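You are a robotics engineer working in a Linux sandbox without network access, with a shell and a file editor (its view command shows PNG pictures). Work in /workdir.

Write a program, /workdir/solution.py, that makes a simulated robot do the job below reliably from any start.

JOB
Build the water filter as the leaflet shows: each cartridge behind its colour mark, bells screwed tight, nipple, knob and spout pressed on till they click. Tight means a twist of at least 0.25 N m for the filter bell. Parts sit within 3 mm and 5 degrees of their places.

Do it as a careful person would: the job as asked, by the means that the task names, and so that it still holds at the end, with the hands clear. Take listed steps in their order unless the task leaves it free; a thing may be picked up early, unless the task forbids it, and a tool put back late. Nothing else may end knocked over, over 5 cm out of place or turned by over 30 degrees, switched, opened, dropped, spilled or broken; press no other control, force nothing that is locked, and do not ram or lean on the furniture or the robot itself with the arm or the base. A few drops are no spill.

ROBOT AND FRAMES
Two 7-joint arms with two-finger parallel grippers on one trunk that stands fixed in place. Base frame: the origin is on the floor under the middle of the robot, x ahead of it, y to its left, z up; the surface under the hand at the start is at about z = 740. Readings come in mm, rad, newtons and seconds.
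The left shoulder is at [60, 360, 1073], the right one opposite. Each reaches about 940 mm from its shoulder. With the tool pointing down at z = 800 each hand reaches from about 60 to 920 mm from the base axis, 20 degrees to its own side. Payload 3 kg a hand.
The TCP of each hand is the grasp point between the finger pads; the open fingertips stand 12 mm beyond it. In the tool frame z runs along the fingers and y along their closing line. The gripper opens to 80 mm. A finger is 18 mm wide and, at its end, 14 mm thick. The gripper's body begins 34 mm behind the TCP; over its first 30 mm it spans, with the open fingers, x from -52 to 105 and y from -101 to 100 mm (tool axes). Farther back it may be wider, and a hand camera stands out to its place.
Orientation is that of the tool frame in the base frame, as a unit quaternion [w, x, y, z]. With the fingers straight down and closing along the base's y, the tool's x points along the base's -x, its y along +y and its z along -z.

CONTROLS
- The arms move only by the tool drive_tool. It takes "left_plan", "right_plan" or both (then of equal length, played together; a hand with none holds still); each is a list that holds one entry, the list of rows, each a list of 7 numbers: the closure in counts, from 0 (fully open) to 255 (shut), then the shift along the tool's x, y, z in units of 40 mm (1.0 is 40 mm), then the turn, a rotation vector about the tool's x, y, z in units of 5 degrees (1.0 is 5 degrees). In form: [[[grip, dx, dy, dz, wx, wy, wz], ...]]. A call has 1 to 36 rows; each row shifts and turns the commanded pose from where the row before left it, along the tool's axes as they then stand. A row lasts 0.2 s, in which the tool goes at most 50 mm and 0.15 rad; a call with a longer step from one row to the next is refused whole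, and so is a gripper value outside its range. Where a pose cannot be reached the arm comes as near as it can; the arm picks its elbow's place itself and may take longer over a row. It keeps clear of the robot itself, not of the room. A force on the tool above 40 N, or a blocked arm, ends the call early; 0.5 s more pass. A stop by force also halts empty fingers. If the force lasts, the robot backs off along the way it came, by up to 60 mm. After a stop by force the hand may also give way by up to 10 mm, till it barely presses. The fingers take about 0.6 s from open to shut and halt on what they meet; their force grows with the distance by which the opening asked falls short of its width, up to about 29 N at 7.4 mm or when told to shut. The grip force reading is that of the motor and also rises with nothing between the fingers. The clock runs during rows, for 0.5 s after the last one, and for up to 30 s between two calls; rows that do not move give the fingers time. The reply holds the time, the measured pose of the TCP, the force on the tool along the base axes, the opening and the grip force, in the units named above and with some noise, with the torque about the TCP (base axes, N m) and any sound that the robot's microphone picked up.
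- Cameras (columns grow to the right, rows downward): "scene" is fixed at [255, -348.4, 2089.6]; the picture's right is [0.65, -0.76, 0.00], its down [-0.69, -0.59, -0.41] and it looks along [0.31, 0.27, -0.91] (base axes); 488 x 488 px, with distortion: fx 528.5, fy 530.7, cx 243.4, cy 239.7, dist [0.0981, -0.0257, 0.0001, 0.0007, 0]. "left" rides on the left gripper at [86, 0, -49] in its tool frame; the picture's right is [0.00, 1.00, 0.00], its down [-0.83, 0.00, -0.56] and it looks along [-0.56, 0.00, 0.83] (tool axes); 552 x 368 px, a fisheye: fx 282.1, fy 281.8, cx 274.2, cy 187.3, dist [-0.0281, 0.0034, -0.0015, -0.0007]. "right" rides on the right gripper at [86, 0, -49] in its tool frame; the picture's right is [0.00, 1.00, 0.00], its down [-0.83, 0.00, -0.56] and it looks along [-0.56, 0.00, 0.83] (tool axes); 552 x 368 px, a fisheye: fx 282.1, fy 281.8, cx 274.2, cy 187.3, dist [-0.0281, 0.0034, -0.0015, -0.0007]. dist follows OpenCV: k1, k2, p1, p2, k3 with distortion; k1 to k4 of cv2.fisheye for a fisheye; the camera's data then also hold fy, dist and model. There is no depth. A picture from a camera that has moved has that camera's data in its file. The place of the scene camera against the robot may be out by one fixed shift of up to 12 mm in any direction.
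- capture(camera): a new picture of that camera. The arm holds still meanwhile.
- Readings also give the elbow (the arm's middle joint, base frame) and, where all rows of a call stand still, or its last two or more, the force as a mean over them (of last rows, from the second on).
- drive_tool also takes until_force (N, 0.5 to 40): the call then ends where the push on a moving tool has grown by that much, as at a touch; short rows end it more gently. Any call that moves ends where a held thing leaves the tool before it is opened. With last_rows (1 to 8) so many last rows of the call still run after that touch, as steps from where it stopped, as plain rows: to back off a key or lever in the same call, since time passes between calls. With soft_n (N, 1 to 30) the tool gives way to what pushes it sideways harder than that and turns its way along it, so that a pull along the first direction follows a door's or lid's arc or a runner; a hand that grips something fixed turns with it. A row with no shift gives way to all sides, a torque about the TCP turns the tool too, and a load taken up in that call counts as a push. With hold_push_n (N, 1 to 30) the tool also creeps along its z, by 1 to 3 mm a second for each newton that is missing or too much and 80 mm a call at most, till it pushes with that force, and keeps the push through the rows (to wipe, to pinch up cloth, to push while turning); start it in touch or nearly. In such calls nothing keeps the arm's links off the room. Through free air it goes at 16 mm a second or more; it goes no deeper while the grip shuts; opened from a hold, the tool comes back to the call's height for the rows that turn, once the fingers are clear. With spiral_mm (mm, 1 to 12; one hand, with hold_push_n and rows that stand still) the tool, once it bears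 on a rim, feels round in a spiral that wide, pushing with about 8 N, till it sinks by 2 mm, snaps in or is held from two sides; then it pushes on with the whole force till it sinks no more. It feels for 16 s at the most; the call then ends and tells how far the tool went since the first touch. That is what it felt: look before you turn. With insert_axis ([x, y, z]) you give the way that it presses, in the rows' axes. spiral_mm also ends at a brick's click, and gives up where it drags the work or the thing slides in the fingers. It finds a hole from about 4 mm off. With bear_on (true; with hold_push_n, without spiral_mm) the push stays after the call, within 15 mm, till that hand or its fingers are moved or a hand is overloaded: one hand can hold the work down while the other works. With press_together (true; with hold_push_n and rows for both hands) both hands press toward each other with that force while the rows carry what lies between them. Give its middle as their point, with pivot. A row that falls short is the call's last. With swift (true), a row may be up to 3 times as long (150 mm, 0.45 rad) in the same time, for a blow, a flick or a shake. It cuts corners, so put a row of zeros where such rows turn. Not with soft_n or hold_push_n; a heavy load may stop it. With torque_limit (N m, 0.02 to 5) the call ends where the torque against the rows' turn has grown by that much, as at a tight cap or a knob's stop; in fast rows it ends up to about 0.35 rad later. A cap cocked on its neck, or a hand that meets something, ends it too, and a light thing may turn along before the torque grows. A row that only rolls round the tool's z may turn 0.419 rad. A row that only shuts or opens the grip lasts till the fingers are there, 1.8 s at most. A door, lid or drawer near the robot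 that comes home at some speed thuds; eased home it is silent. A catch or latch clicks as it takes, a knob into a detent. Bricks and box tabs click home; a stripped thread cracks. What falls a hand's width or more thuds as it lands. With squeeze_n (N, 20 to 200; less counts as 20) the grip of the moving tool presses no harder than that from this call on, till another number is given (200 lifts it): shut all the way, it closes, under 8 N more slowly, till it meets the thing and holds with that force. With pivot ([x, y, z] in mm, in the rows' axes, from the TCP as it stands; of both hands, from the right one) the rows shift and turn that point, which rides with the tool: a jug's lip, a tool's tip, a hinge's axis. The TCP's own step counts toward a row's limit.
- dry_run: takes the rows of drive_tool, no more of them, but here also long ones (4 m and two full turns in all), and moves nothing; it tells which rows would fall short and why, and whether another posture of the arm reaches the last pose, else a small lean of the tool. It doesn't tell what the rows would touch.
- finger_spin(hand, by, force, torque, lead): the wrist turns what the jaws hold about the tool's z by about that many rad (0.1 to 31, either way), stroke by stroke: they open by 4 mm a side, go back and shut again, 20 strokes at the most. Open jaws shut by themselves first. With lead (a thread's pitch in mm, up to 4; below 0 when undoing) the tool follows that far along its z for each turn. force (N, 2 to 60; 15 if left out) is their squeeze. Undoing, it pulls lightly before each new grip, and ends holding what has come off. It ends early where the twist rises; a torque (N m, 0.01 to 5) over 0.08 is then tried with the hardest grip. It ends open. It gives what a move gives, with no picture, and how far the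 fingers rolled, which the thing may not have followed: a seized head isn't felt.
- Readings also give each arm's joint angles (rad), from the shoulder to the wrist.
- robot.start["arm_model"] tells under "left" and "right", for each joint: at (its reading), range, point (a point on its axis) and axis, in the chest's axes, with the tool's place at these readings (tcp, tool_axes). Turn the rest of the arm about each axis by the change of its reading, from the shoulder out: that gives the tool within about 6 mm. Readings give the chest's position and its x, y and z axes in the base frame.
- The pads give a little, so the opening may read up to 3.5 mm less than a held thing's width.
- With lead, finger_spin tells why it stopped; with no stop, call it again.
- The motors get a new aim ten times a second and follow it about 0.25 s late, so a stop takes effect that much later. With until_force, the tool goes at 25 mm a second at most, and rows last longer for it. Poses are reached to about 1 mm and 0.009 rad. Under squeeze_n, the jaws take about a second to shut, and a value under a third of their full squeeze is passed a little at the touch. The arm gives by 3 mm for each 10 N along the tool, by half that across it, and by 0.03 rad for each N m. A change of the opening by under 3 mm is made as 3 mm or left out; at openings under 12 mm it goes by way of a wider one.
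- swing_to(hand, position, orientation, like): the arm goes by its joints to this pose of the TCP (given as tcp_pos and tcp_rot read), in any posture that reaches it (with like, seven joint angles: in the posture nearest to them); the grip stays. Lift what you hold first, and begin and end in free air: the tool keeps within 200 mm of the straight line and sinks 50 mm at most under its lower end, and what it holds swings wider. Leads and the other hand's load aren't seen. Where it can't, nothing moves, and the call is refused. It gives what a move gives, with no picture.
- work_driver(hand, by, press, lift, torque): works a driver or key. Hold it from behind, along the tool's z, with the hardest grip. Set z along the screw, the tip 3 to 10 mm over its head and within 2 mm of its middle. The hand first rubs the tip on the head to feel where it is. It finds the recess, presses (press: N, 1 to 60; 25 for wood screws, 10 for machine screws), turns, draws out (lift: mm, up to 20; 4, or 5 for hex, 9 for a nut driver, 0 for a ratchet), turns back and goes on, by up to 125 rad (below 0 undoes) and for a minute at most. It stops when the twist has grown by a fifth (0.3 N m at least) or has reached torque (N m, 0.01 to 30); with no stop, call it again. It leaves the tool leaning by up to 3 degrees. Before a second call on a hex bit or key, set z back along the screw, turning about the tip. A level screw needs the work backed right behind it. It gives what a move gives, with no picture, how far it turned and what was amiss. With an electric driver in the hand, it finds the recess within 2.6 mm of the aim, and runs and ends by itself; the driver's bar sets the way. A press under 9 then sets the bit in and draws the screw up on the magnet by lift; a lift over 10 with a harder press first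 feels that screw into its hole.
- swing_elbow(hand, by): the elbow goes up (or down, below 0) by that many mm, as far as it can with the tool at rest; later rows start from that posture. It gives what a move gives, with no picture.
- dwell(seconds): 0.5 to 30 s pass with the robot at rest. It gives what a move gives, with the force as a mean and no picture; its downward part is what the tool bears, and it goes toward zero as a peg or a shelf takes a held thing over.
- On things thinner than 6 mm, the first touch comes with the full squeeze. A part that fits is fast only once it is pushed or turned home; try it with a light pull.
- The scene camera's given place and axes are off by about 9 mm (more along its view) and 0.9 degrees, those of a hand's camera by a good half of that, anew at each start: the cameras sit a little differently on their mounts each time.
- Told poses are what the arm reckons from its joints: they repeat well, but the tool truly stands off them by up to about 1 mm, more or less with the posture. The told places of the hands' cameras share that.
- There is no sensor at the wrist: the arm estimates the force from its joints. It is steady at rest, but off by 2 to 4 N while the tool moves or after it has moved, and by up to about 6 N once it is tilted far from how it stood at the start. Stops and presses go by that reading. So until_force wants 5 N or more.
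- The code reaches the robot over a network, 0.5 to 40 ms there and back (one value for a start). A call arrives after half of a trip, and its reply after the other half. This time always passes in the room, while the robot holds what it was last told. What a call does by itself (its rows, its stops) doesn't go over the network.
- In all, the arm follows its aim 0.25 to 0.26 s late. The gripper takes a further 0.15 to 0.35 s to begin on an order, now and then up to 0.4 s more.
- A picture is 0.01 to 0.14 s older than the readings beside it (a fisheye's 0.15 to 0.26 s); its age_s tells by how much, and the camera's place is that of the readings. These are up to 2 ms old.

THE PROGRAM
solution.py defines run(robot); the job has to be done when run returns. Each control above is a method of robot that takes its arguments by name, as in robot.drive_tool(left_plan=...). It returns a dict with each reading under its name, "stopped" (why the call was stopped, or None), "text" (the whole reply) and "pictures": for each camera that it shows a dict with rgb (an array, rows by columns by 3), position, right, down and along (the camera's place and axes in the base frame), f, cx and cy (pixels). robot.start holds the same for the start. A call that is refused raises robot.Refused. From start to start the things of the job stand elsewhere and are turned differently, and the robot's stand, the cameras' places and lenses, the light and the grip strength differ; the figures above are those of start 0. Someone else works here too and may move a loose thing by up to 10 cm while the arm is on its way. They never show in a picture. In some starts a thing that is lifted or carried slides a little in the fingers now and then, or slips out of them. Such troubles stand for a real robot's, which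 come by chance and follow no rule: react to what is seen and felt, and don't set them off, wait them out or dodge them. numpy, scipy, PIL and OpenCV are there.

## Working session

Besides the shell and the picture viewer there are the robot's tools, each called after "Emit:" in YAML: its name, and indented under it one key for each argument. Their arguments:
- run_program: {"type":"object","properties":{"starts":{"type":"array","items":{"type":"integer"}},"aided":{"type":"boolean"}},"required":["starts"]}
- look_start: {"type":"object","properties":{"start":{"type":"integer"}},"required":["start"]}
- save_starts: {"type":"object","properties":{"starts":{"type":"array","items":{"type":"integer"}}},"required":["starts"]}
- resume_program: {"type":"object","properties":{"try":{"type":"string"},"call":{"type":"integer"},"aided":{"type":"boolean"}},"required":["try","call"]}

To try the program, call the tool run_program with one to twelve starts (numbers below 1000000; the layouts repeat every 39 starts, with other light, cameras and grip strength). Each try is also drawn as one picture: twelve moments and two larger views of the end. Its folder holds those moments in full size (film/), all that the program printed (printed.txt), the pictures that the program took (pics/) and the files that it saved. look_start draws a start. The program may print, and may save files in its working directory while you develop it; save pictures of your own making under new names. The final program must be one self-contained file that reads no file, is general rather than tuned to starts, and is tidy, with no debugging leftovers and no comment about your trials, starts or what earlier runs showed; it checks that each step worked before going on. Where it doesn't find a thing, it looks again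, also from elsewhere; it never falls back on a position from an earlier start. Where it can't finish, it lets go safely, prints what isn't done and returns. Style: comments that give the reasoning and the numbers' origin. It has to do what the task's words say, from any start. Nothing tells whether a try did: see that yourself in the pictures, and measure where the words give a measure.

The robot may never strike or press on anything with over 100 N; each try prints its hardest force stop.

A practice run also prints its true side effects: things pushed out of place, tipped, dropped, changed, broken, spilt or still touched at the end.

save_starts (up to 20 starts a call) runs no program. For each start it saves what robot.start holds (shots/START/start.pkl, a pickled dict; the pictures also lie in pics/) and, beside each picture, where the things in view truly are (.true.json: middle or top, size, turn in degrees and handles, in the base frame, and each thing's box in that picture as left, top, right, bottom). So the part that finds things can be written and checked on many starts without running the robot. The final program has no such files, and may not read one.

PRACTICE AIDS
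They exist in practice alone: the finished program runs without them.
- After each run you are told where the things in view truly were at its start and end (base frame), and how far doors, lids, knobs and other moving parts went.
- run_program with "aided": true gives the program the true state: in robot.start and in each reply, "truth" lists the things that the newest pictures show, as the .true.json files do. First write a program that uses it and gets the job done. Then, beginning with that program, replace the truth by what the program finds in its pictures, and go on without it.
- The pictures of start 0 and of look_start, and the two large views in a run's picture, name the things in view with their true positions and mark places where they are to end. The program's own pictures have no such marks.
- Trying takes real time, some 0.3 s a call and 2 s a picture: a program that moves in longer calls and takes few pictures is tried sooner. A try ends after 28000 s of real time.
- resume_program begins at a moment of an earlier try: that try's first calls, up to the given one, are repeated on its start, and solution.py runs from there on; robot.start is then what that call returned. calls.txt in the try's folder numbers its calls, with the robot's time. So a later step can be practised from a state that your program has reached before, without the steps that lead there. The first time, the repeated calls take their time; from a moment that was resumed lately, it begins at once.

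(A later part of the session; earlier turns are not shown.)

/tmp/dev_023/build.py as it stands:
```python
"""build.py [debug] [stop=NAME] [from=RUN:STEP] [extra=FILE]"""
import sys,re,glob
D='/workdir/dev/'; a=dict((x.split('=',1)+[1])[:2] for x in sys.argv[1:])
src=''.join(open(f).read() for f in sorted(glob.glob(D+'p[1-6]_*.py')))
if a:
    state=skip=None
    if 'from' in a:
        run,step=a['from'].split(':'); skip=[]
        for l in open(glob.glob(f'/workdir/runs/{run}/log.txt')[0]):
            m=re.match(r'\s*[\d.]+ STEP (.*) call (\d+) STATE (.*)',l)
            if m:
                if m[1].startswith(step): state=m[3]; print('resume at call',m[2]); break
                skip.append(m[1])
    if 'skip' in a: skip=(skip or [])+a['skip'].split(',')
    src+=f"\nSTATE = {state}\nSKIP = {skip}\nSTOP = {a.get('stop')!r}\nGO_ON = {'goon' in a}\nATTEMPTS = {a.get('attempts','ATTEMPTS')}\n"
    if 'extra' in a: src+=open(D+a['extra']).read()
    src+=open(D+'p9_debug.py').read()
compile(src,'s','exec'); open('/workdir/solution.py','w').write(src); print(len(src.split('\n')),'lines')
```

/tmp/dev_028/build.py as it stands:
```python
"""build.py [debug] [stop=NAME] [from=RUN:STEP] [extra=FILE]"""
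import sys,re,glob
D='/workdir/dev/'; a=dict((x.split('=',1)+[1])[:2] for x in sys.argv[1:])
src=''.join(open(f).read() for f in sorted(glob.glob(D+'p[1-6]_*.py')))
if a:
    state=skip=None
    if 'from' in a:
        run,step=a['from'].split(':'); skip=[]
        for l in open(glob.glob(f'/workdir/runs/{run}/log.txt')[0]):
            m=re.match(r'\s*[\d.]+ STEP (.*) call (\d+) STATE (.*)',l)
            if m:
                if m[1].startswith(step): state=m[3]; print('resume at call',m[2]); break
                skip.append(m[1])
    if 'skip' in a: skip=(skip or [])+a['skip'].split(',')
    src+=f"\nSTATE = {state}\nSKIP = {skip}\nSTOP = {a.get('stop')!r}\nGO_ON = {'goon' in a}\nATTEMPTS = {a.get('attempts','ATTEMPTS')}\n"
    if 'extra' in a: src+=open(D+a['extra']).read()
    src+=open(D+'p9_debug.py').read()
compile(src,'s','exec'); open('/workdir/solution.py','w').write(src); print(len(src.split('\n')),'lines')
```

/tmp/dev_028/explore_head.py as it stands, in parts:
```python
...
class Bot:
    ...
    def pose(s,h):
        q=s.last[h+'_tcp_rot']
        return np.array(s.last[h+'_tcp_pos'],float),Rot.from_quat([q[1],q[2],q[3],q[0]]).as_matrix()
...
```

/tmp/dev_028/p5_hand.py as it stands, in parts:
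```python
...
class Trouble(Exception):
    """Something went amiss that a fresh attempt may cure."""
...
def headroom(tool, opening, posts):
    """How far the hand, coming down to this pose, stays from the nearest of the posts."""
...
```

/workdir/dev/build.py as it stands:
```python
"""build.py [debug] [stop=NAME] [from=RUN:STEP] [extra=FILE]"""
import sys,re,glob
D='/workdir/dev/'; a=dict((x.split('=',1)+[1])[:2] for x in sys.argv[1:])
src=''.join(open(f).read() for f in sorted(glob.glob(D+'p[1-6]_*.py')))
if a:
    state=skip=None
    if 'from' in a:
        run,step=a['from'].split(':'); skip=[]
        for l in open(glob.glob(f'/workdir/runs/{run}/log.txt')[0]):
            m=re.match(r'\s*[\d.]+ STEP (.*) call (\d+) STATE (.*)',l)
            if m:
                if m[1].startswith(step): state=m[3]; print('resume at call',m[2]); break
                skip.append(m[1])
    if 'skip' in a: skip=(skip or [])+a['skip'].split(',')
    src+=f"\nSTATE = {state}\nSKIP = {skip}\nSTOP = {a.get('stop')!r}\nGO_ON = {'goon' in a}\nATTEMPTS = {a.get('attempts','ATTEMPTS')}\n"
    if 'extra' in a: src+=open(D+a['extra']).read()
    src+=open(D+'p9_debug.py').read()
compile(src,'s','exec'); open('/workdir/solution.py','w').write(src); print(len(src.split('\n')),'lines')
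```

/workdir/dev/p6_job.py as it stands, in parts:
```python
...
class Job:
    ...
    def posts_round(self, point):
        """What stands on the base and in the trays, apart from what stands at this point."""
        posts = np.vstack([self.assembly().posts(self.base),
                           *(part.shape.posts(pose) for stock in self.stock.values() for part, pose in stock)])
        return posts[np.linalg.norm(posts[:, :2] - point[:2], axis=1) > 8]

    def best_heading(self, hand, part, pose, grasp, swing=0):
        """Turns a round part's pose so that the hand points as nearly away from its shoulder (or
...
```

```bash
cd /workdir && cat dev/p6_job.py
```

```text
# ---------------------------------------------------------------- the job

ATTEMPTS = 6


class Job:
    def __init__(self, robot):
        self.robot = robot
        self.left, self.right = Hand(robot, "left"), Hand(robot, "right")
        self.kit = {self.left: [RING, *CARTRIDGES.values(), NIPPLE], self.right: [BELL, KNOB, SPOUT]}
        self.base = None        # the base's pose, as last seen
        self.base_lost = False
        self.mounted = {}       # for each (part, place) on the base, the height of the part's foot
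        self.trays = {}         # about where each hand's tray has its middle
        self.stock = {}         # (part, pose) of what was last seen in each hand's tray
        self.marks = []         # the colour in front of each neck
        self.grasp = None       # the tool's pose in the frame of the held part
        self.source = None      # where the held part was taken from
        self.failures = 0       # in the present step
        self.delivered = False  # the present step's part has come as far as its place
        self.snapped = False    # and has clicked home

    def steps(self):
        """The leaflet's steps as (name, action). Each hand serves its farthest neck first, so
        that it never reaches over what it has already put on."""
        left, right = self.left, self.right
        yield "finding the base with the right hand", lambda: self.calibrate(right)
        yield "finding the base with the left hand", lambda: self.calibrate(left)
        for i in (2, 1, 0):
            yield f"seal ring {i + 1}", lambda i=i: self.drop_ring(left, NECKS[i])
        for i in (2, 1, 0):
            yield f"cartridge {i + 1}", lambda i=i: self.set_on(left, CARTRIDGES[self.marks[i]], NECKS[i], DECK)
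        for i in (0, 1, 2):
            yield f"setting on bell {i + 1}", lambda i=i: self.set_on(right, BELL, NECKS[i], THREAD)
            yield f"screwing bell {i + 1} tight", lambda i=i: self.screw(NECKS[i])
        yield "nipple", lambda: self.press_on(left, NIPPLE, INLET)
        yield "knob", lambda: self.press_on(right, KNOB, VALVE)
        yield "spout", lambda: self.press_on(right, SPOUT, OUTLET)

    # ------------------------------------------------------------ seeing the base

    def assembly(self, without=None):
        """The base's shape with what has been built onto it. Rings and cartridges have 1 to 2 mm
        of play, so their edges tell nothing about the base: they only hide, till a bell covers them."""
        drums = list(BASE.drums)
        for (part, at), foot in self.mounted.items():
            has_play = part is RING or part in CARTRIDGES.values()
            if (part, at) != without and not (has_play and (BELL, at) in self.mounted):
                drums += [Drum(d.r, d.low + foot, d.high + foot, d.edges, *at)
                          for d in (part.shape.solid(2) if has_play else part.shape).drums]
        return replace(BASE, drums=drums)

    def spot(self, at):
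        return apply(self.base, (*at, DECK))

    def place_of(self, at, foot):
        """A part's pose on the base. The spout's arc, along its own x, points to the front."""
        return self.base @ upright(*at, foot, -90)

    def other(self, hand):
        return self.right if hand is self.left else self.left

    def take_turn(self, hand):
        self.other(hand).park()
        if self.base_lost:
            self.find_base(hand)

    def find_base(self, hand):
        """Searches the table in front of the robot, from one viewpoint after another."""
        for x, y in np.roll([(560, 150), (480, 0), (620, 40)], -self.failures, axis=0):
            hand.travel(frame((x, y * hand.outward, 1060), aiming(0, 0)), 1040)
            hits = hand.look().search(self.assembly(), upright(700, 0, TABLE, -90), 250, range(-30, 31, 2))
            if hits and hits[0].score > 0.35:
                self.base, self.base_lost = hits[0].pose, False
                return
        raise Trouble("the base is not in view")

    def track_base(self, views):
        """Refits the base. It stands loose, and each arm sees it a millimetre or two apart."""
        shape = replace(self.assembly(), spots=[])
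        seen = fit(views, shape, views[-1].search(shape, self.base, 8, range(-3, 4))[0].pose, (3, 3, 0.3, 0, 0, 1))
        self.base_lost = seen.score < 0.4
        if self.base_lost:
            raise Trouble("the base is not where it was")
        self.base = at_height(seen.pose, TABLE)

    def calibrate(self, hand):
        """The camera sits some millimetres off its told place. Pictures of the base from several
        heights, headings and leans give both that offset and the base's pose."""
        self.base_lost = True
        self.take_turn(hand)
        centre = self.base[:3, 3]
        heading = hand.heading_to(centre)
        views, matches = [], []
        for back, z, yaw, tilt in ((110, 1020, heading / 2, 0), (70, 930, heading + 65, 0), (70, 930, heading - 65, 0),
                                   (80, 890, 0, 0), (60, 860, heading / 2, 22)):
            hand.move(at_height(frame(centre + turn([0, 0, heading]) @ (-back, 0, 0), aiming(yaw, tilt)), z))
            views.append(hand.look())
            for hit in views[-1].search(BASE, self.base, 22, (-2, 0, 2), (-10, -5, 0, 5, 10))[:1]:
                seen = fit(views[-1:], BASE, hit.pose, (5, 5, 5, 1, 1, 2))
                if seen.score > 0.45:
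                    matches.append(views[-1].match(BASE, seen.pose, 1.5))
        base, mount = self.base, hand.mount
        for span in (30, 3, 2, 1.5):
            matches = matches if span > 2 else [view.match(BASE, base, span) for view in views]
            base, mount = solve(matches, base, self.base, (30, 30, 0, 0, 0, 10), (0, 0, 0), span, mount)
        if min(view.score(BASE, base) for view in views) < 0.45:
            raise Trouble("the pictures of the base disagree")
        self.base, hand.mount = base, mount
        self.trays[hand] = apply(base, (-320 * hand.outward, 10, 0))
        self.read_marks(views[-1])
        if hand is self.right:
            self.survey(hand, 0)    # the left hand will work beside this tray before anything is taken from it

    def read_marks(self, view):
        """Of the three marks the orange one has the least blue; of the others, black is the darker."""
        tones = view.tones[view.pixels(apply(self.base, MARKS))]
        orange = np.argmin((tones[:, 2] + 0.05) / (tones[:, 0] + 0.05))
        black = min((i for i in range(3) if i != orange), key=lambda i: tones[i].sum())
        self.marks = ["orange" if i == orange else "black" if i == black else "white" for i in range(3)]

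    # ------------------------------------------------------------ seeing the parts

    def loose(self, view, hand, part):
        """Where parts of this kind stand about the hand's tray, the surest first."""
        guess = part.resting(*self.trays[hand][:2], yaw_of(self.base))
        poses = []
        for hit in view.search(part.shape, guess, 230, part.turns):
            x, y, _ = apply(inverse(self.base), hit.pose[:3, 3])
            on_base = abs(x) < 145 and abs(y) < 75
            end_on = gap(hit.pose[:3, 3], view.eye) < 0.6 * part.height     # too few edges to tell by
            if hit.score > 0.45 and not on_base and not end_on:
                poses.append(hit.pose)
        return poses[:part.count - sum(p is part for p, _ in self.mounted)]

    def survey(self, hand, viewpoint):
        back, aside = [(110, 0), (180, 80), (150, -80), (40, 0)][viewpoint % 4]
        hand.travel(at_height(frame(self.trays[hand] + (-back, aside, 0), aiming(0, 0)), 1060), CLEAR + 15)
        view = hand.look()
        self.stock[hand] = [(part, pose) for part in self.kit[hand] for pose in self.loose(view, hand, part)]
        return view

    def find(self, hand, part):
        """Looks for the part from one viewpoint after another. Returns the picture and its pose."""
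        for viewpoint in range(self.failures, self.failures + 4):
            view = self.survey(hand, viewpoint)
            for i, (kind, pose) in enumerate(self.stock[hand]):
                if kind is part:
                    del self.stock[hand][i]
                    return view, pose
        raise Trouble(f"no {part.name} is in view")

    def sight(self, hand, part, pose, reach):
        """Looks at a standing part from close by, and returns its pose."""
        view = hand.look()
        shape = replace(part.shape, spots=[])   # colours are unsure in the hand's shadow
        hit = view.search(shape, pose, reach, (0,) if part.is_round else (-4, -2, 0, 2, 4))[0]
        seen = fit([view], shape, hit.pose, (5, 5, 0.2, 0, 0, 0) if part.is_round else (5, 5, 0.2, 2, 2, 5))
        if seen.score < 0.25:
            raise Trouble(f"the {part.name} is no longer where it was")
        return seen.pose

    def sight_held(self, hand, part, view):
        """Measures how the part sits in the fingers. One picture tells distances poorly, so it is
        taken to sit much as it was gripped, unless it fits clearly better after a slide between
        the pads or a swing about their closing line. A ring always shifts as it is pinched."""
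        shape = replace(part.shape, spots=[])
        expected = hand.pose @ inverse(self.grasp)
        pads, pivot = apply(hand.pose, (0, 0, 2.9)), (0, 0, part.hold + 10)
        hinge = upright(*pads, np.degrees(np.arctan2(-hand.pose[0, 1], hand.pose[1, 1])))
        start = view.scan(shape, [expected], view.grid(pads, (0, 0), (0, 0), (-3, 3)))[0].pose
        seen = moved = fit([view], shape, start, (0.2, 0.5, 2, 0.3, 0.2, 0 if part.is_round else 2), pivot, expected)
        if part.is_round:
            start = hunt([view], shape, expected, hinge, (-3, -1, part.hold - part.height, -2, -14, 0), (3, 1, 4, 2, 14, 0))
            moved = fit([view], shape, start, (1, 0.5, 6, 1.5, 4, 0), pivot, expected)
        elif seen.score < 0.55:
            # Once the pads are on its bend the spout swings and turns as well, and the mirror
            # images in its chrome pass for edges: that takes a second picture, from the side.
            views = [self.look_from_beside(hand), view]
            start = hunt(views, shape, expected, hinge, (-14, -2, -30, -3, -35, -16), (14, 2, 5, 3, 35, 16))
            moved = fit(views, shape, start, (1, 1, 1, 2, 2, 2), pivot)
        if moved.score > seen.score + (0 if part is RING else 0.15):
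            seen = moved
        if seen.score < 0.25:
            raise Trouble(f"the {part.name} is not seen in the fingers")
        self.grasp = inverse(seen.pose) @ hand.pose
        view.in_front = [(shape, seen.pose)]

    def look_from_beside(self, hand):
        """The other hand's picture of what this one holds, from 240 mm away."""
        other = self.other(hand)
        heading = -65 * other.outward
        other.grip(80)
        other.travel(frame(hand.pose[:3, 3] + turn([0, 0, heading]) @ (-240, 0, 40), aiming(heading, 40)), CLEAR + 15)
        view = other.look()
        other.park()
        return view

    def look_over(self, hand, at, height, swing=0, in_front=()):
        """Goes to look at a place on the base from above, and refits the base in that picture."""
        spot = self.spot(at)
        axes = aiming(hand.heading_to(spot) + swing, hand.tilt_to_reach(spot, (height,)))
        if hand.aim[2, 3] < CLEAR:
            hand.move(raised(hand.aim, 25), step=15)    # gently, off what was just let go
        hand.travel(standing_off(at_height(frame(spot, axes), height), spot), height)
        view = hand.look()
        view.in_front = in_front
        self.track_base([view])
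        return view

    def inspect(self, hand, part, at, foot, rise=14):
        """Looks at a part that has been let go, with its foot expected at that height or up to
        `rise` above it. Returns its pose in the frame of that place, or None if it is not there."""
        shape = replace(part.shape, spots=[])
        height = max(CLEAR + 15, TABLE + foot + part.hold + 80)
        view = self.look_over(hand, at, height, (0, 25, -25)[self.failures % 3], [(shape, self.place_of(at, foot))])
        view.in_front = [(self.assembly(without=(part, at)), self.base)]
        place, spin = self.place_of(at, foot), 0 if part.is_round else 12
        start = hunt([view], shape, place, place, (-1, -1, part.seat - foot - 1, -1, -1, -spin), (1, 1, rise, 1, 1, spin))
        seen = fit([view], shape, start, (0.5, 0.5, rise / 2, 2, 2, spin), expected=place)
        return inverse(place) @ seen.pose if seen.score > 0.3 else None

    # ------------------------------------------------------------ fetching

    def posts_round(self, point):
        """What stands on the base and in the trays, apart from what stands at this point."""
        posts = np.vstack([self.assembly().posts(self.base),
                           *(part.shape.posts(pose) for stock in self.stock.values() for part, pose in stock)])
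        return posts[np.linalg.norm(posts[:, :2] - point[:2], axis=1) > 8]

    def best_heading(self, hand, part, pose, grasp, swing=0):
        """Turns a round part's pose so that the hand points as nearly away from its shoulder (or
        `swing` off that) as it can with 10 mm of room all round, or else so that it has the most room."""
        posts, heading = self.posts_round(pose[:3, 3]), hand.heading_to(pose[:3, 3]) + swing

        def merit(angle):
            return min(headroom(upright(*pose[:3, 3], heading + angle) @ grasp, part.opening, posts), 10) - 0.03 * abs(angle)
        return upright(*pose[:3, 3], heading + max(range(-60, 61, 5), key=merit))

    def nearer(self, at):
        """The hand that can stand upright over this place."""
        return min(self.kit, key=lambda hand: gap(hand.shoulder, self.spot(at)))

    def pick(self, hand, part, at, view, pose):
        """Takes the part, with the hand already leaning as it will have to at the part's place."""
        heights = np.array([TABLE + part.seat, CLEAR]) + part.hold + 15
        tilt = max(part.tilt, *(hand.tilt_to_reach(p, heights) for p in (pose[:3, 3], self.spot(at))))
        if part is RING:
            # A ring is pinched by its wall, between the rails, on the side away from the tray's rim.
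            pose = fit([view], part.shape, pose, (5, 5, 0.2, 0, 0, 0)).pose
            rails = view.search(RAILS, pose, 2, range(-20, 21))[0].pose
            pose = upright(*pose[:3, 3], yaw_of(rails) + 90)
            grasp = grasp_at(part.hold, tilt, aside=np.copysign(26.7, self.trays[hand][1] - pose[1, 3]))
        elif part is SPOUT:
            # The arc passes under the camera, 20 degrees to one side so that the foot stays in view.
            grasp = grasp_at(part.hold, tilt, heading=200)
        else:
            # A tray's rim may be in the fingers' way, so repeated attempts come from other sides.
            grasp = grasp_at(part.hold, tilt)
            pose = self.best_heading(hand, part, pose, grasp, (0, 0, 80, -80, 40, -40)[self.failures])
        hand.grip(part.opening)
        hand.travel(raised(pose @ grasp, 80), CLEAR + 15)
        # Someone may move it meanwhile, so it is looked at on the way down. A black ring is then
        # in the hand's shadow: that tells whether it is there, but the picture from afar tells where.
        if part is RING:
            self.sight(hand, part, pose, 2)
        else:
            pose = self.sight(hand, part, pose, 14)
        hand.move(raised(pose @ grasp, 65))
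        hand.lower(pose @ grasp)
        if hand.pose[2, 3] > (pose @ grasp)[2, 3] + 2:
            raise Trouble(f"the hand met something on its way to the {part.name}")
        if part is not RING:
            self.sight(hand, part, pose, 2)
        hand.grip(0, squeeze=20 if part is RING else 200)
        if not hand.holds(part):
            hand.grip(part.opening)
            raise Trouble(f"the fingers missed the {part.name}")
        # The pads centre the part along their closing line; along the other axes it stays put.
        off = apply(inverse(hand.pose), (pose @ grasp)[:3, 3]) * (1, 0, 1)
        self.grasp, self.source = grasp @ frame(-off), pose
        # A part that leans in its holder would bind there, so it is set upright before it is drawn out.
        held = hand.pose @ inverse(self.grasp)
        straight = upright(*held[:3, 3], yaw_of(held)) @ self.grasp
        hand.move(straight, raised(straight, 25), step=10)

    def bring(self, hand, part, at):
        """Fetches the part unless it is in hand, and lines it up 6 mm over its place. Part and
        place show in one picture, so what is left of the camera's error cancels."""
        if not hand.holds(part):
            self.delivered = False
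            self.pick(hand, part, at, *self.find(hand, part))
        place = self.place_of(at, part.seat)
        if part is not SPOUT:
            place = self.best_heading(hand, part, place, self.grasp)
        place = inverse(self.base) @ at_height(place, TABLE)
        views = []

        def over(foot):
            return self.base @ raised(place, foot) @ self.grasp

        def measure():
            if not hand.holds(part):
                raise Trouble(f"the {part.name} slipped out")
            views.append(hand.look())
            self.sight_held(hand, part, views[-1])
            self.track_base(views)

        high = over(CLEAR - TABLE)
        hand.travel(standing_off(high, self.spot(at)), high[2, 3])
        measure()
        self.delivered = True
        hand.move(over(CLEAR - TABLE), over(part.entry + 12))
        measure()
        hand.move(over(part.entry + 6))

    def foot(self, hand):
        """Height of the held part's foot above the table."""
        return (hand.pose @ inverse(self.grasp))[2, 3] - TABLE

    def left_there(self, hand, part, at, foot):
        """After a failed attempt: how the part stands at its place, if it was lost or let go there."""
        self.take_turn(hand)
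        if self.delivered and not hand.holds(part):
            hand.grip(part.opening)
            return self.inspect(hand, part, at, foot)
        return None

    # ------------------------------------------------------------ building

    def drop_ring(self, hand, at):
        """The finger inside the ring cannot pass the neck's rim, so the ring is let go level,
        with the fingertips just over the rim, and drops round the neck."""
        if self.left_there(hand, RING, at, DECK) is None:
            self.bring(hand, RING, at)
            hand.lower(raised(hand.aim, RING.entry + 4 - self.foot(hand)), force=6, step=2)
            hand.grip(12.5)     # any wider and the inner finger would push on the spigot
        self.seat_ring(self.nearer(at), at)
        self.mounted[RING, at] = DECK

    def seat_ring(self, hand, at):
        """A dropped ring may wedge askew. The fingertips, astride the neck, push it down; it gives
        only if one of them is near its high side, so the hand turns by 60 degrees between pushes.
        They come within 2 mm of their goal on a ring that lies flat, and stay 9 above it otherwise."""
        self.take_turn(hand)
        heading = hand.heading_to(self.spot(at))
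        tilt = hand.tilt_to_reach(self.spot(at), (TABLE + DECK + 15, CLEAR + 15))
        self.look_over(hand, at, CLEAR + 15)
        for roll in (90, 30, -30):
            goal = frame(self.spot(at) + (0, 0, 14), aiming(heading, tilt, roll))
            if headroom(goal, 51, self.posts_round(self.spot(at))) > 3:
                hand.move(at_height(goal, max(hand.aim[2, 3], goal[2, 3] + 100)))
                hand.move(raised(goal, 26))
                if self.failures:
                    self.centre_ring(hand, goal)
                hand.grip(51)
                hand.lower(goal, force=10, step=2)
                flat = hand.pose[2, 3] < goal[2, 3] + 5.5
                hand.move(raised(hand.aim, 100))
                if flat and sits(self.inspect(hand, RING, at, DECK), 4, 8):
                    return
        raise Trouble("the ring does not lie flat round the neck")

    def centre_ring(self, hand, goal):
        """No push helps a ring that hangs on the neck's rim by one side. The jaws close on it to
        a little under its 57 mm, which brings that side out over the rim."""
        hand.grip(70)
        hand.lower(goal, step=2)
        hand.grip(55, squeeze=20)
        hand.grip(62)
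        hand.move(raised(goal, 26), step=15)

    def set_on(self, hand, part, at, foot):
        """Lowers a cartridge or a bell till it stands, with its foot at that height."""
        off = self.left_there(hand, part, at, foot)
        if not sits(off):
            if off is not None:
                self.pick(hand, part, at, None, self.place_of(at, foot) @ off)
            self.bring(hand, part, at)
            hand.lower(raised(hand.aim, foot - 5 - self.foot(hand)), force=6, step=3)
            if self.foot(hand) > foot + 4:
                # It bears on a rim, or has slid unseen and is down already. Feeling round suits both.
                hand.feel_for_hole()
            hand.grip(part.opening)
            if not sits(self.inspect(hand, part, at, foot)):
                raise Trouble(f"the {part.name} does not stand in its place")
        self.mounted[part, at] = foot

    def screw(self, at):
        """Screws a bell down. The thread has a pitch of 3.5 mm and takes about two turns. 0.4 N m
        leaves a good margin over the 0.25 asked for, and does not yet swing the loose base round."""
        hand = self.nearer(at)
        self.take_turn(hand)
        self.look_over(hand, at, CLEAR + 40)
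        hand.grip(BELL.opening)
        goal = at_height(frame(self.spot(at), aiming(hand.heading_to(self.spot(at)), 0)), TABLE + THREAD + BELL.hold + 13)
        hand.move(raised(goal, 35))
        if hand.lower(goal):
            raise Trouble("the hand met something on its way to the bell")
        roll = hand.roll
        for _ in range(2):      # a call gives up after a minute, which is just about enough
            reply = hand.note(self.robot.finger_spin(hand=hand.side, by=22, force=20, torque=0.4, lead=3.5))
            if reply["stopped"]:
                break
        hand.aim = hand.pose
        hand.grip(BELL.opening)
        # The wrist is wound back the way it came, since the short way may run into its stop.
        above = raised(hand.aim, 50)
        hand.move(*(nudge(above, np.array([0, 0, 0, 0, 0, share * (roll - hand.roll)]), above[:3, 3]) for share in (0, 0.5, 1)))
        if "rose to the torque" not in reply["text"]:
            raise Trouble("the bell is not tight yet")
        self.mounted[BELL, at] = BELL.seat
        if not sits(self.inspect(hand, BELL, at, BELL.seat)):
            raise Trouble("the bell jammed before it was down")

    def press_on(self, hand, part, at):
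        """Pushes a part home till it clicks."""
        if not self.snapped:
            off = self.left_there(hand, part, at, part.seat)
            if off is not None:
                self.pick(hand, part, at, None, self.place_of(at, part.seat) @ off)
            self.bring(hand, part, at)
            hand.clicked, idle = False, hand.push
            hand.lower(raised(hand.aim, part.seat - 8 - self.foot(hand)), force=12, step=1.5)
            if not hand.clicked and self.foot(hand) > (part.entry + part.seat) / 2:
                hand.feel_for_hole()
            if not hand.clicked and self.foot(hand) > (part.entry + part.seat) / 2:
                raise Trouble(f"the {part.name} stopped on the rim")
            # The arm gives about 1 mm for 2 N, so 2 mm steps stay short of the robot's 40 N stop.
            for _ in range(22):
                if hand.clicked or hand.push - idle > 32:
                    break
                hand.drive(hand.rows_to(raised(hand.aim, -2), 5) + hand.still(3))
            hand.drive(hand.rows_to(at_height(hand.aim, hand.pose[2, 3] + 0.5), 5) + hand.still(1))
            if not hand.clicked:
                raise Trouble(f"the {part.name} did not click")
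            self.snapped = True
            hand.grip(part.opening)
        self.take_turn(hand)
        if not sits(self.inspect(hand, part, at, part.seat, rise=1)):
            raise Trouble(f"the {part.name} is not seen in its place")
        self.mounted[part, at] = part.seat

    # ------------------------------------------------------------ running

    def back_off(self):
        """Lifts the hands off whatever they may bear on."""
        for hand in self.kit:
            hand.aim = hand.pose
            if hand.aim[2, 3] < CLEAR + 15:
                hand.drive(hand.rows_to(raised(hand.aim, 30), 10) + hand.still(2))

    def put_back(self, hand):
        """Sets a held part down where it was taken from, and opens the fingers."""
        for part in self.kit[hand]:
            if hand.holds(part):
                goal = self.source @ self.grasp
                hand.travel(raised(goal, 30), (at_height(self.source, CLEAR) @ self.grasp)[2, 3])
                hand.lower(goal, force=6, step=3)
                hand.grip(part.opening)
                hand.move(raised(hand.aim, 25), step=15)

    def attempt(self, name, action):
        """Tries a step till it has worked. Each attempt starts from what is seen and felt then."""
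        self.delivered = self.snapped = False
        for self.failures in range(ATTEMPTS):
            try:
                action()
                return True
            except (Trouble, self.robot.Refused) as trouble:
                print(f"{name}: {trouble}")
                self.back_off()
        return False


def sits(off, rise=3, lean=5):
    """Is a part at its place, going by its pose in the frame of that place?"""
    if off is None:
        return False
    return gap(off[:3, 3], (0, 0)) < 3 and off[2, 3] < rise and lean_of(off) < lean and abs(yaw_of(off)) < 5


def run(robot):
    job = Job(robot)
    steps = list(job.steps())
    for i, (name, action) in enumerate(steps):
        if not job.attempt(name, action):
            print("Not done:", ", ".join(step[0] for step in steps[i:]))
            break
    else:
        print("The filter is built.")
    for hand in job.kit:
        job.attempt(f"clearing the {hand.side} hand", lambda: (job.put_back(hand), hand.park()))
```

```bash
cd /workdir && cat dev/p9_debug.py && cat dev/f.sh && cat dev/t_room.py && ls runs | tail -20
```

```text
# ================================================================ DEBUG (development only)
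import pickle, time, traceback
np.set_printoptions(suppress=True, precision=2, linewidth=220)
_LOG = open("log.txt", "w"); _T = [0.0]; _N = [0]; _FITS = []; _VIEWS = {}; _JOB = []
def log(*a):
    _LOG.write("%6.1f " % _T[0] + " ".join(str(x) for x in a) + "\n"); _LOG.flush()
_print = print
def print(*a):
    log("PRINT", *a); _print("%.0f" % _T[0], " ".join(str(x) for x in a)[:110])
_note = Hand.note
def note(self, r):
    _note(self, r); _T[0] = r["time_s"]; h = self.side
    extra = [l[:230] for l in r["text"].split("\n") if l and not l.startswith(("left_", "right_", "left joints", "right joints", "chest", "time", "stops so"))]
    aim = getattr(self, "aim", self.pose)
    log("  #%d" % _N[0], h[0], self.pose[:3, 3], "hd%.0f tl%.0f" % (np.degrees(np.arctan2(-self.pose[0, 1], self.pose[1, 1])), 180 - lean_of(self.pose)),
        "e", self.pose[:3, 3] - aim[:3, 3], rotvec_of(self.pose @ inverse(aim)), "F", r.get(h + "_mean force", r[h + "_wrist_force"]), "o", self.opening, "g", r[h + "_grasp_force"], extra or "")
    return r
Hand.note = note
class Spy:
    def __init__(s, robot): s.r = robot; s.start = robot.start; s.Refused = robot.Refused; s.last = None
    def __getattr__(s, n):
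        def f(**k):
            _N[0] += 1; s.last = getattr(s.r, n)(**k); return s.last
        return f
_look = Hand.look
def look(self):
    v = _look(self); r = self.robot.last; v.n = _N[0]; v.truth = r.get("truth") or []
    pic = dict(r["pictures"][self.side]); pic["rgb"] = cv2.imencode(".jpg", pic["rgb"], [1, 98])[1]
    _VIEWS[v.n] = dict(pic=pic, tool=v.tool, opening=v.opening, mount=self.mount, side=self.side, truth=v.truth, t=_T[0]); return v
Hand.look = look
_NAMES = {BASE.drums[0]: "base", CARTRIDGES["white"].shape.drums[0]: "cartridge", **{p.shape.drums[0]: p.name.split()[-1] for p in (RING, BELL, KNOB, NIPPLE, SPOUT)}}
_fit = fit
def fit(views, shape, pose, slack, pivot=(0, 0, 0), expected=None):
    s = _fit(views, shape, pose, slack, pivot, expected); v = views[-1]
    name = _NAMES[shape.drums[0]]
    c = apply(s.pose, {"ring": (0, 0, 2), "cartridge": (0, 0, 48), "bell": (0, 0, 60), "knob": (0, 0, 11), "base": (0, 0, 29), "nipple": (0, 0, 24), "spout": (29, 0, 72)}[name])
    T = sorted((t for t in v.truth if name in t["name"]), key=lambda t: np.linalg.norm(c - t["centre"]))
    e = inverse(pose if expected is None else expected) @ s.pose
    log("     fit", name, "v%d" % v.n, "sc %.2f" % s.score, s.pose[:3, 3], "lean", s.pose[:2, 2] * 57.3, "yaw %.1f" % yaw_of(s.pose), "vs exp", e[:3, 3], rotvec_of(e),
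        *(("| err", c - T[0]["centre"], "tilt", T[0]["tilt"], "yaw", T[0]["yaw"]) if T else ()))
    _FITS.append(dict(n=v.n, name=name, shape=([tuple(d) for d in shape.drums], shape.lines, shape.tube), pose=s.pose, guess=pose, expected=expected, score=s.score,
                      front=[(([tuple(d) for d in o.drums], o.lines, o.tube), p) for o, p in v.in_front if o is not shape]))
    return s
_attempt = Job.attempt
def attempt(self, name, action):
    if SKIP and name.startswith(tuple(SKIP)): return True
    if STOP and name.startswith(STOP): raise KeyboardInterrupt
    log("STEP", name, "call", _N[0], "STATE", repr(dict(base=self.base if self.base is None else self.base.round(5).tolist(), mounts=[h.mount.round(5).tolist() for h in self.kit],
        trays=[self.trays[h].round(1).tolist() for h in self.kit if h in self.trays], marks=self.marks, stock=[[(p.name, q.round(3).tolist()) for p, q in self.stock.get(h, [])] for h in self.kit], mounted=[(p.name, at, z) for (p, at), z in self.mounted.items()], closure=[h.closure for h in self.kit])))
    return _attempt(self, name, action) or GO_ON
Job.attempt = attempt
_init = Job.__init__
def init(self, robot):
    _init(self, robot)
    if STATE:
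        self.base = np.array(STATE["base"]); self.base_lost = False; self.marks = STATE["marks"]; P = {p.name: p for k in self.kit.values() for p in k}; self.mounted = {(P[m[0]], m[1]): m[2] if len(m) > 2 else P[m[0]].seat for m in STATE["mounted"]}
        for h, st in zip(self.kit, STATE["stock"]): self.stock[h] = [({p.name: p for p in self.kit[h]}[n], np.array(q)) for n, q in st]
        for h, m, t, c in zip(self.kit, STATE["mounts"], STATE["trays"], STATE["closure"]): h.mount = np.array(m); self.trays[h] = np.array(t); h.closure = c
Job.__init__ = init
_run = run
def run(robot):
    spy = Spy(robot)
    if STATE: spy.start = robot.dwell(seconds=0.5)
    try: _run(spy)
    except KeyboardInterrupt: pass
    except Exception: log(traceback.format_exc()); _print(traceback.format_exc()[-600:])
    pickle.dump(dict(views=_VIEWS, fits=_FITS), open("debug.pkl", "wb")); _print("end %.0f s, %d calls" % (_T[0], _N[0]))
#!/bin/bash
# f.sh RUN t0 t1 [regex] : compact log
awk -v a=$2 -v b=$3 '$1+0>=a && $1+0<=b' /workdir/runs/$1/log.txt | sed 's/ STATE .*//; s/  */ /g; s/\[ /[/g; s/ \]/]/g; s/ e \[[^]]*\] \[[^]]*\]//; s/stopped in row \([0-9]*\) ([a-z]* hand): the force on the tool changed.*/TOUCH row \1/' | grep -E "${4:-.}" | cut -c1-${W:-200}
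import sys; sys.path.insert(0,'/workdir/dev')
from show import *
exec(open('/workdir/dev/p5_hand.py').read())
P={'ring':RING,'cartridge':CARTRIDGES['white'],'bell':BELL,'nipple':NIPPLE,'knob':KNOB,'spout':SPOUT}
import re
R={}
for run in sorted(g for p in sys.argv[1:] for g in glob.glob(f'/workdir/runs/{p}*')):
    D=dbg(run.split('/')[-1]); known={}
    steps=[(float(l.split()[0]),l) for l in open(run+'/log.txt') if ' STEP ' in l]
    for f in D['fits']:
        if f['name']=='base' or f['front']: continue
        v=D['views'][f['n']]; part=P[f['name']]
        tool=v['tool']; c=f['pose'][:3,3]
        if gap(c,tool[:3,3])>30 or tool[2,3]-c[2]>part.hold+30+(70 if f['name']=='ring' else 0): continue
        held=f['expected'] is not None
        if held and c[2]>830: continue
        drop=(c[2]-TABLE-part.seat) if held else (tool[2,3]-c[2]-10 if f['name']=='ring' else 0)
        posts=[]
        for t in v['truth']:
            k=t['name'].split()[-1]
            if k in P and k!='spout' and gap(t['centre'],c)>8: posts.append(P[k].shape.posts(upright(*t['centre'][:2],t['foot_top_z'][0])))
            if k=='spout' and f['name']!='spout': posts.append(SPOUT.shape.posts(upright(*t['centre'][:2],745,t['yaw']-90)@frame((-29,0,0))))
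        if posts: R.setdefault((f['name'],'place' if held else 'pick'),[]).append(headroom(raised(tool,-drop),part.opening,np.vstack(posts)))
for k,r in R.items(): print(k,len(r),np.sort(r)[:5].round(1),np.median(r).round(1))
028_start1049
028_start1050
028_start1051
028_start1052
029_start1041
029_start1044
029_start1045
029_start1052
030_start1052
031_start1041
031_start1044
031_start1047
031_start1050
032_start1041
032_start1046
032_start1049
033_start1041
033_start1042
033_start1043
033_start1044
```

```bash
cd /workdir && python3 - <<'E'
p='dev/p6_job.py'; s=open(p).read()
old="""            pose = self.best_heading(hand, part, pose, grasp, (0, 0, 80, -80, 40, -40)[self.failures])
"""
new=old+"""            if headroom(pose @ grasp, part.opening, self.posts_round(pose[:3, 3])) < 0:
                raise Trouble(f"there is no room for the hand at the {part.name}")
"""
assert s.count(old)==1
open(p,'w').write(s.replace(old,new))
E
python3 dev/build.py debug && rm -rf /tmp/dev_034 && mkdir /tmp/dev_034 && cp dev/p*.py /tmp/dev_034/
```

```text
1187 lines
```

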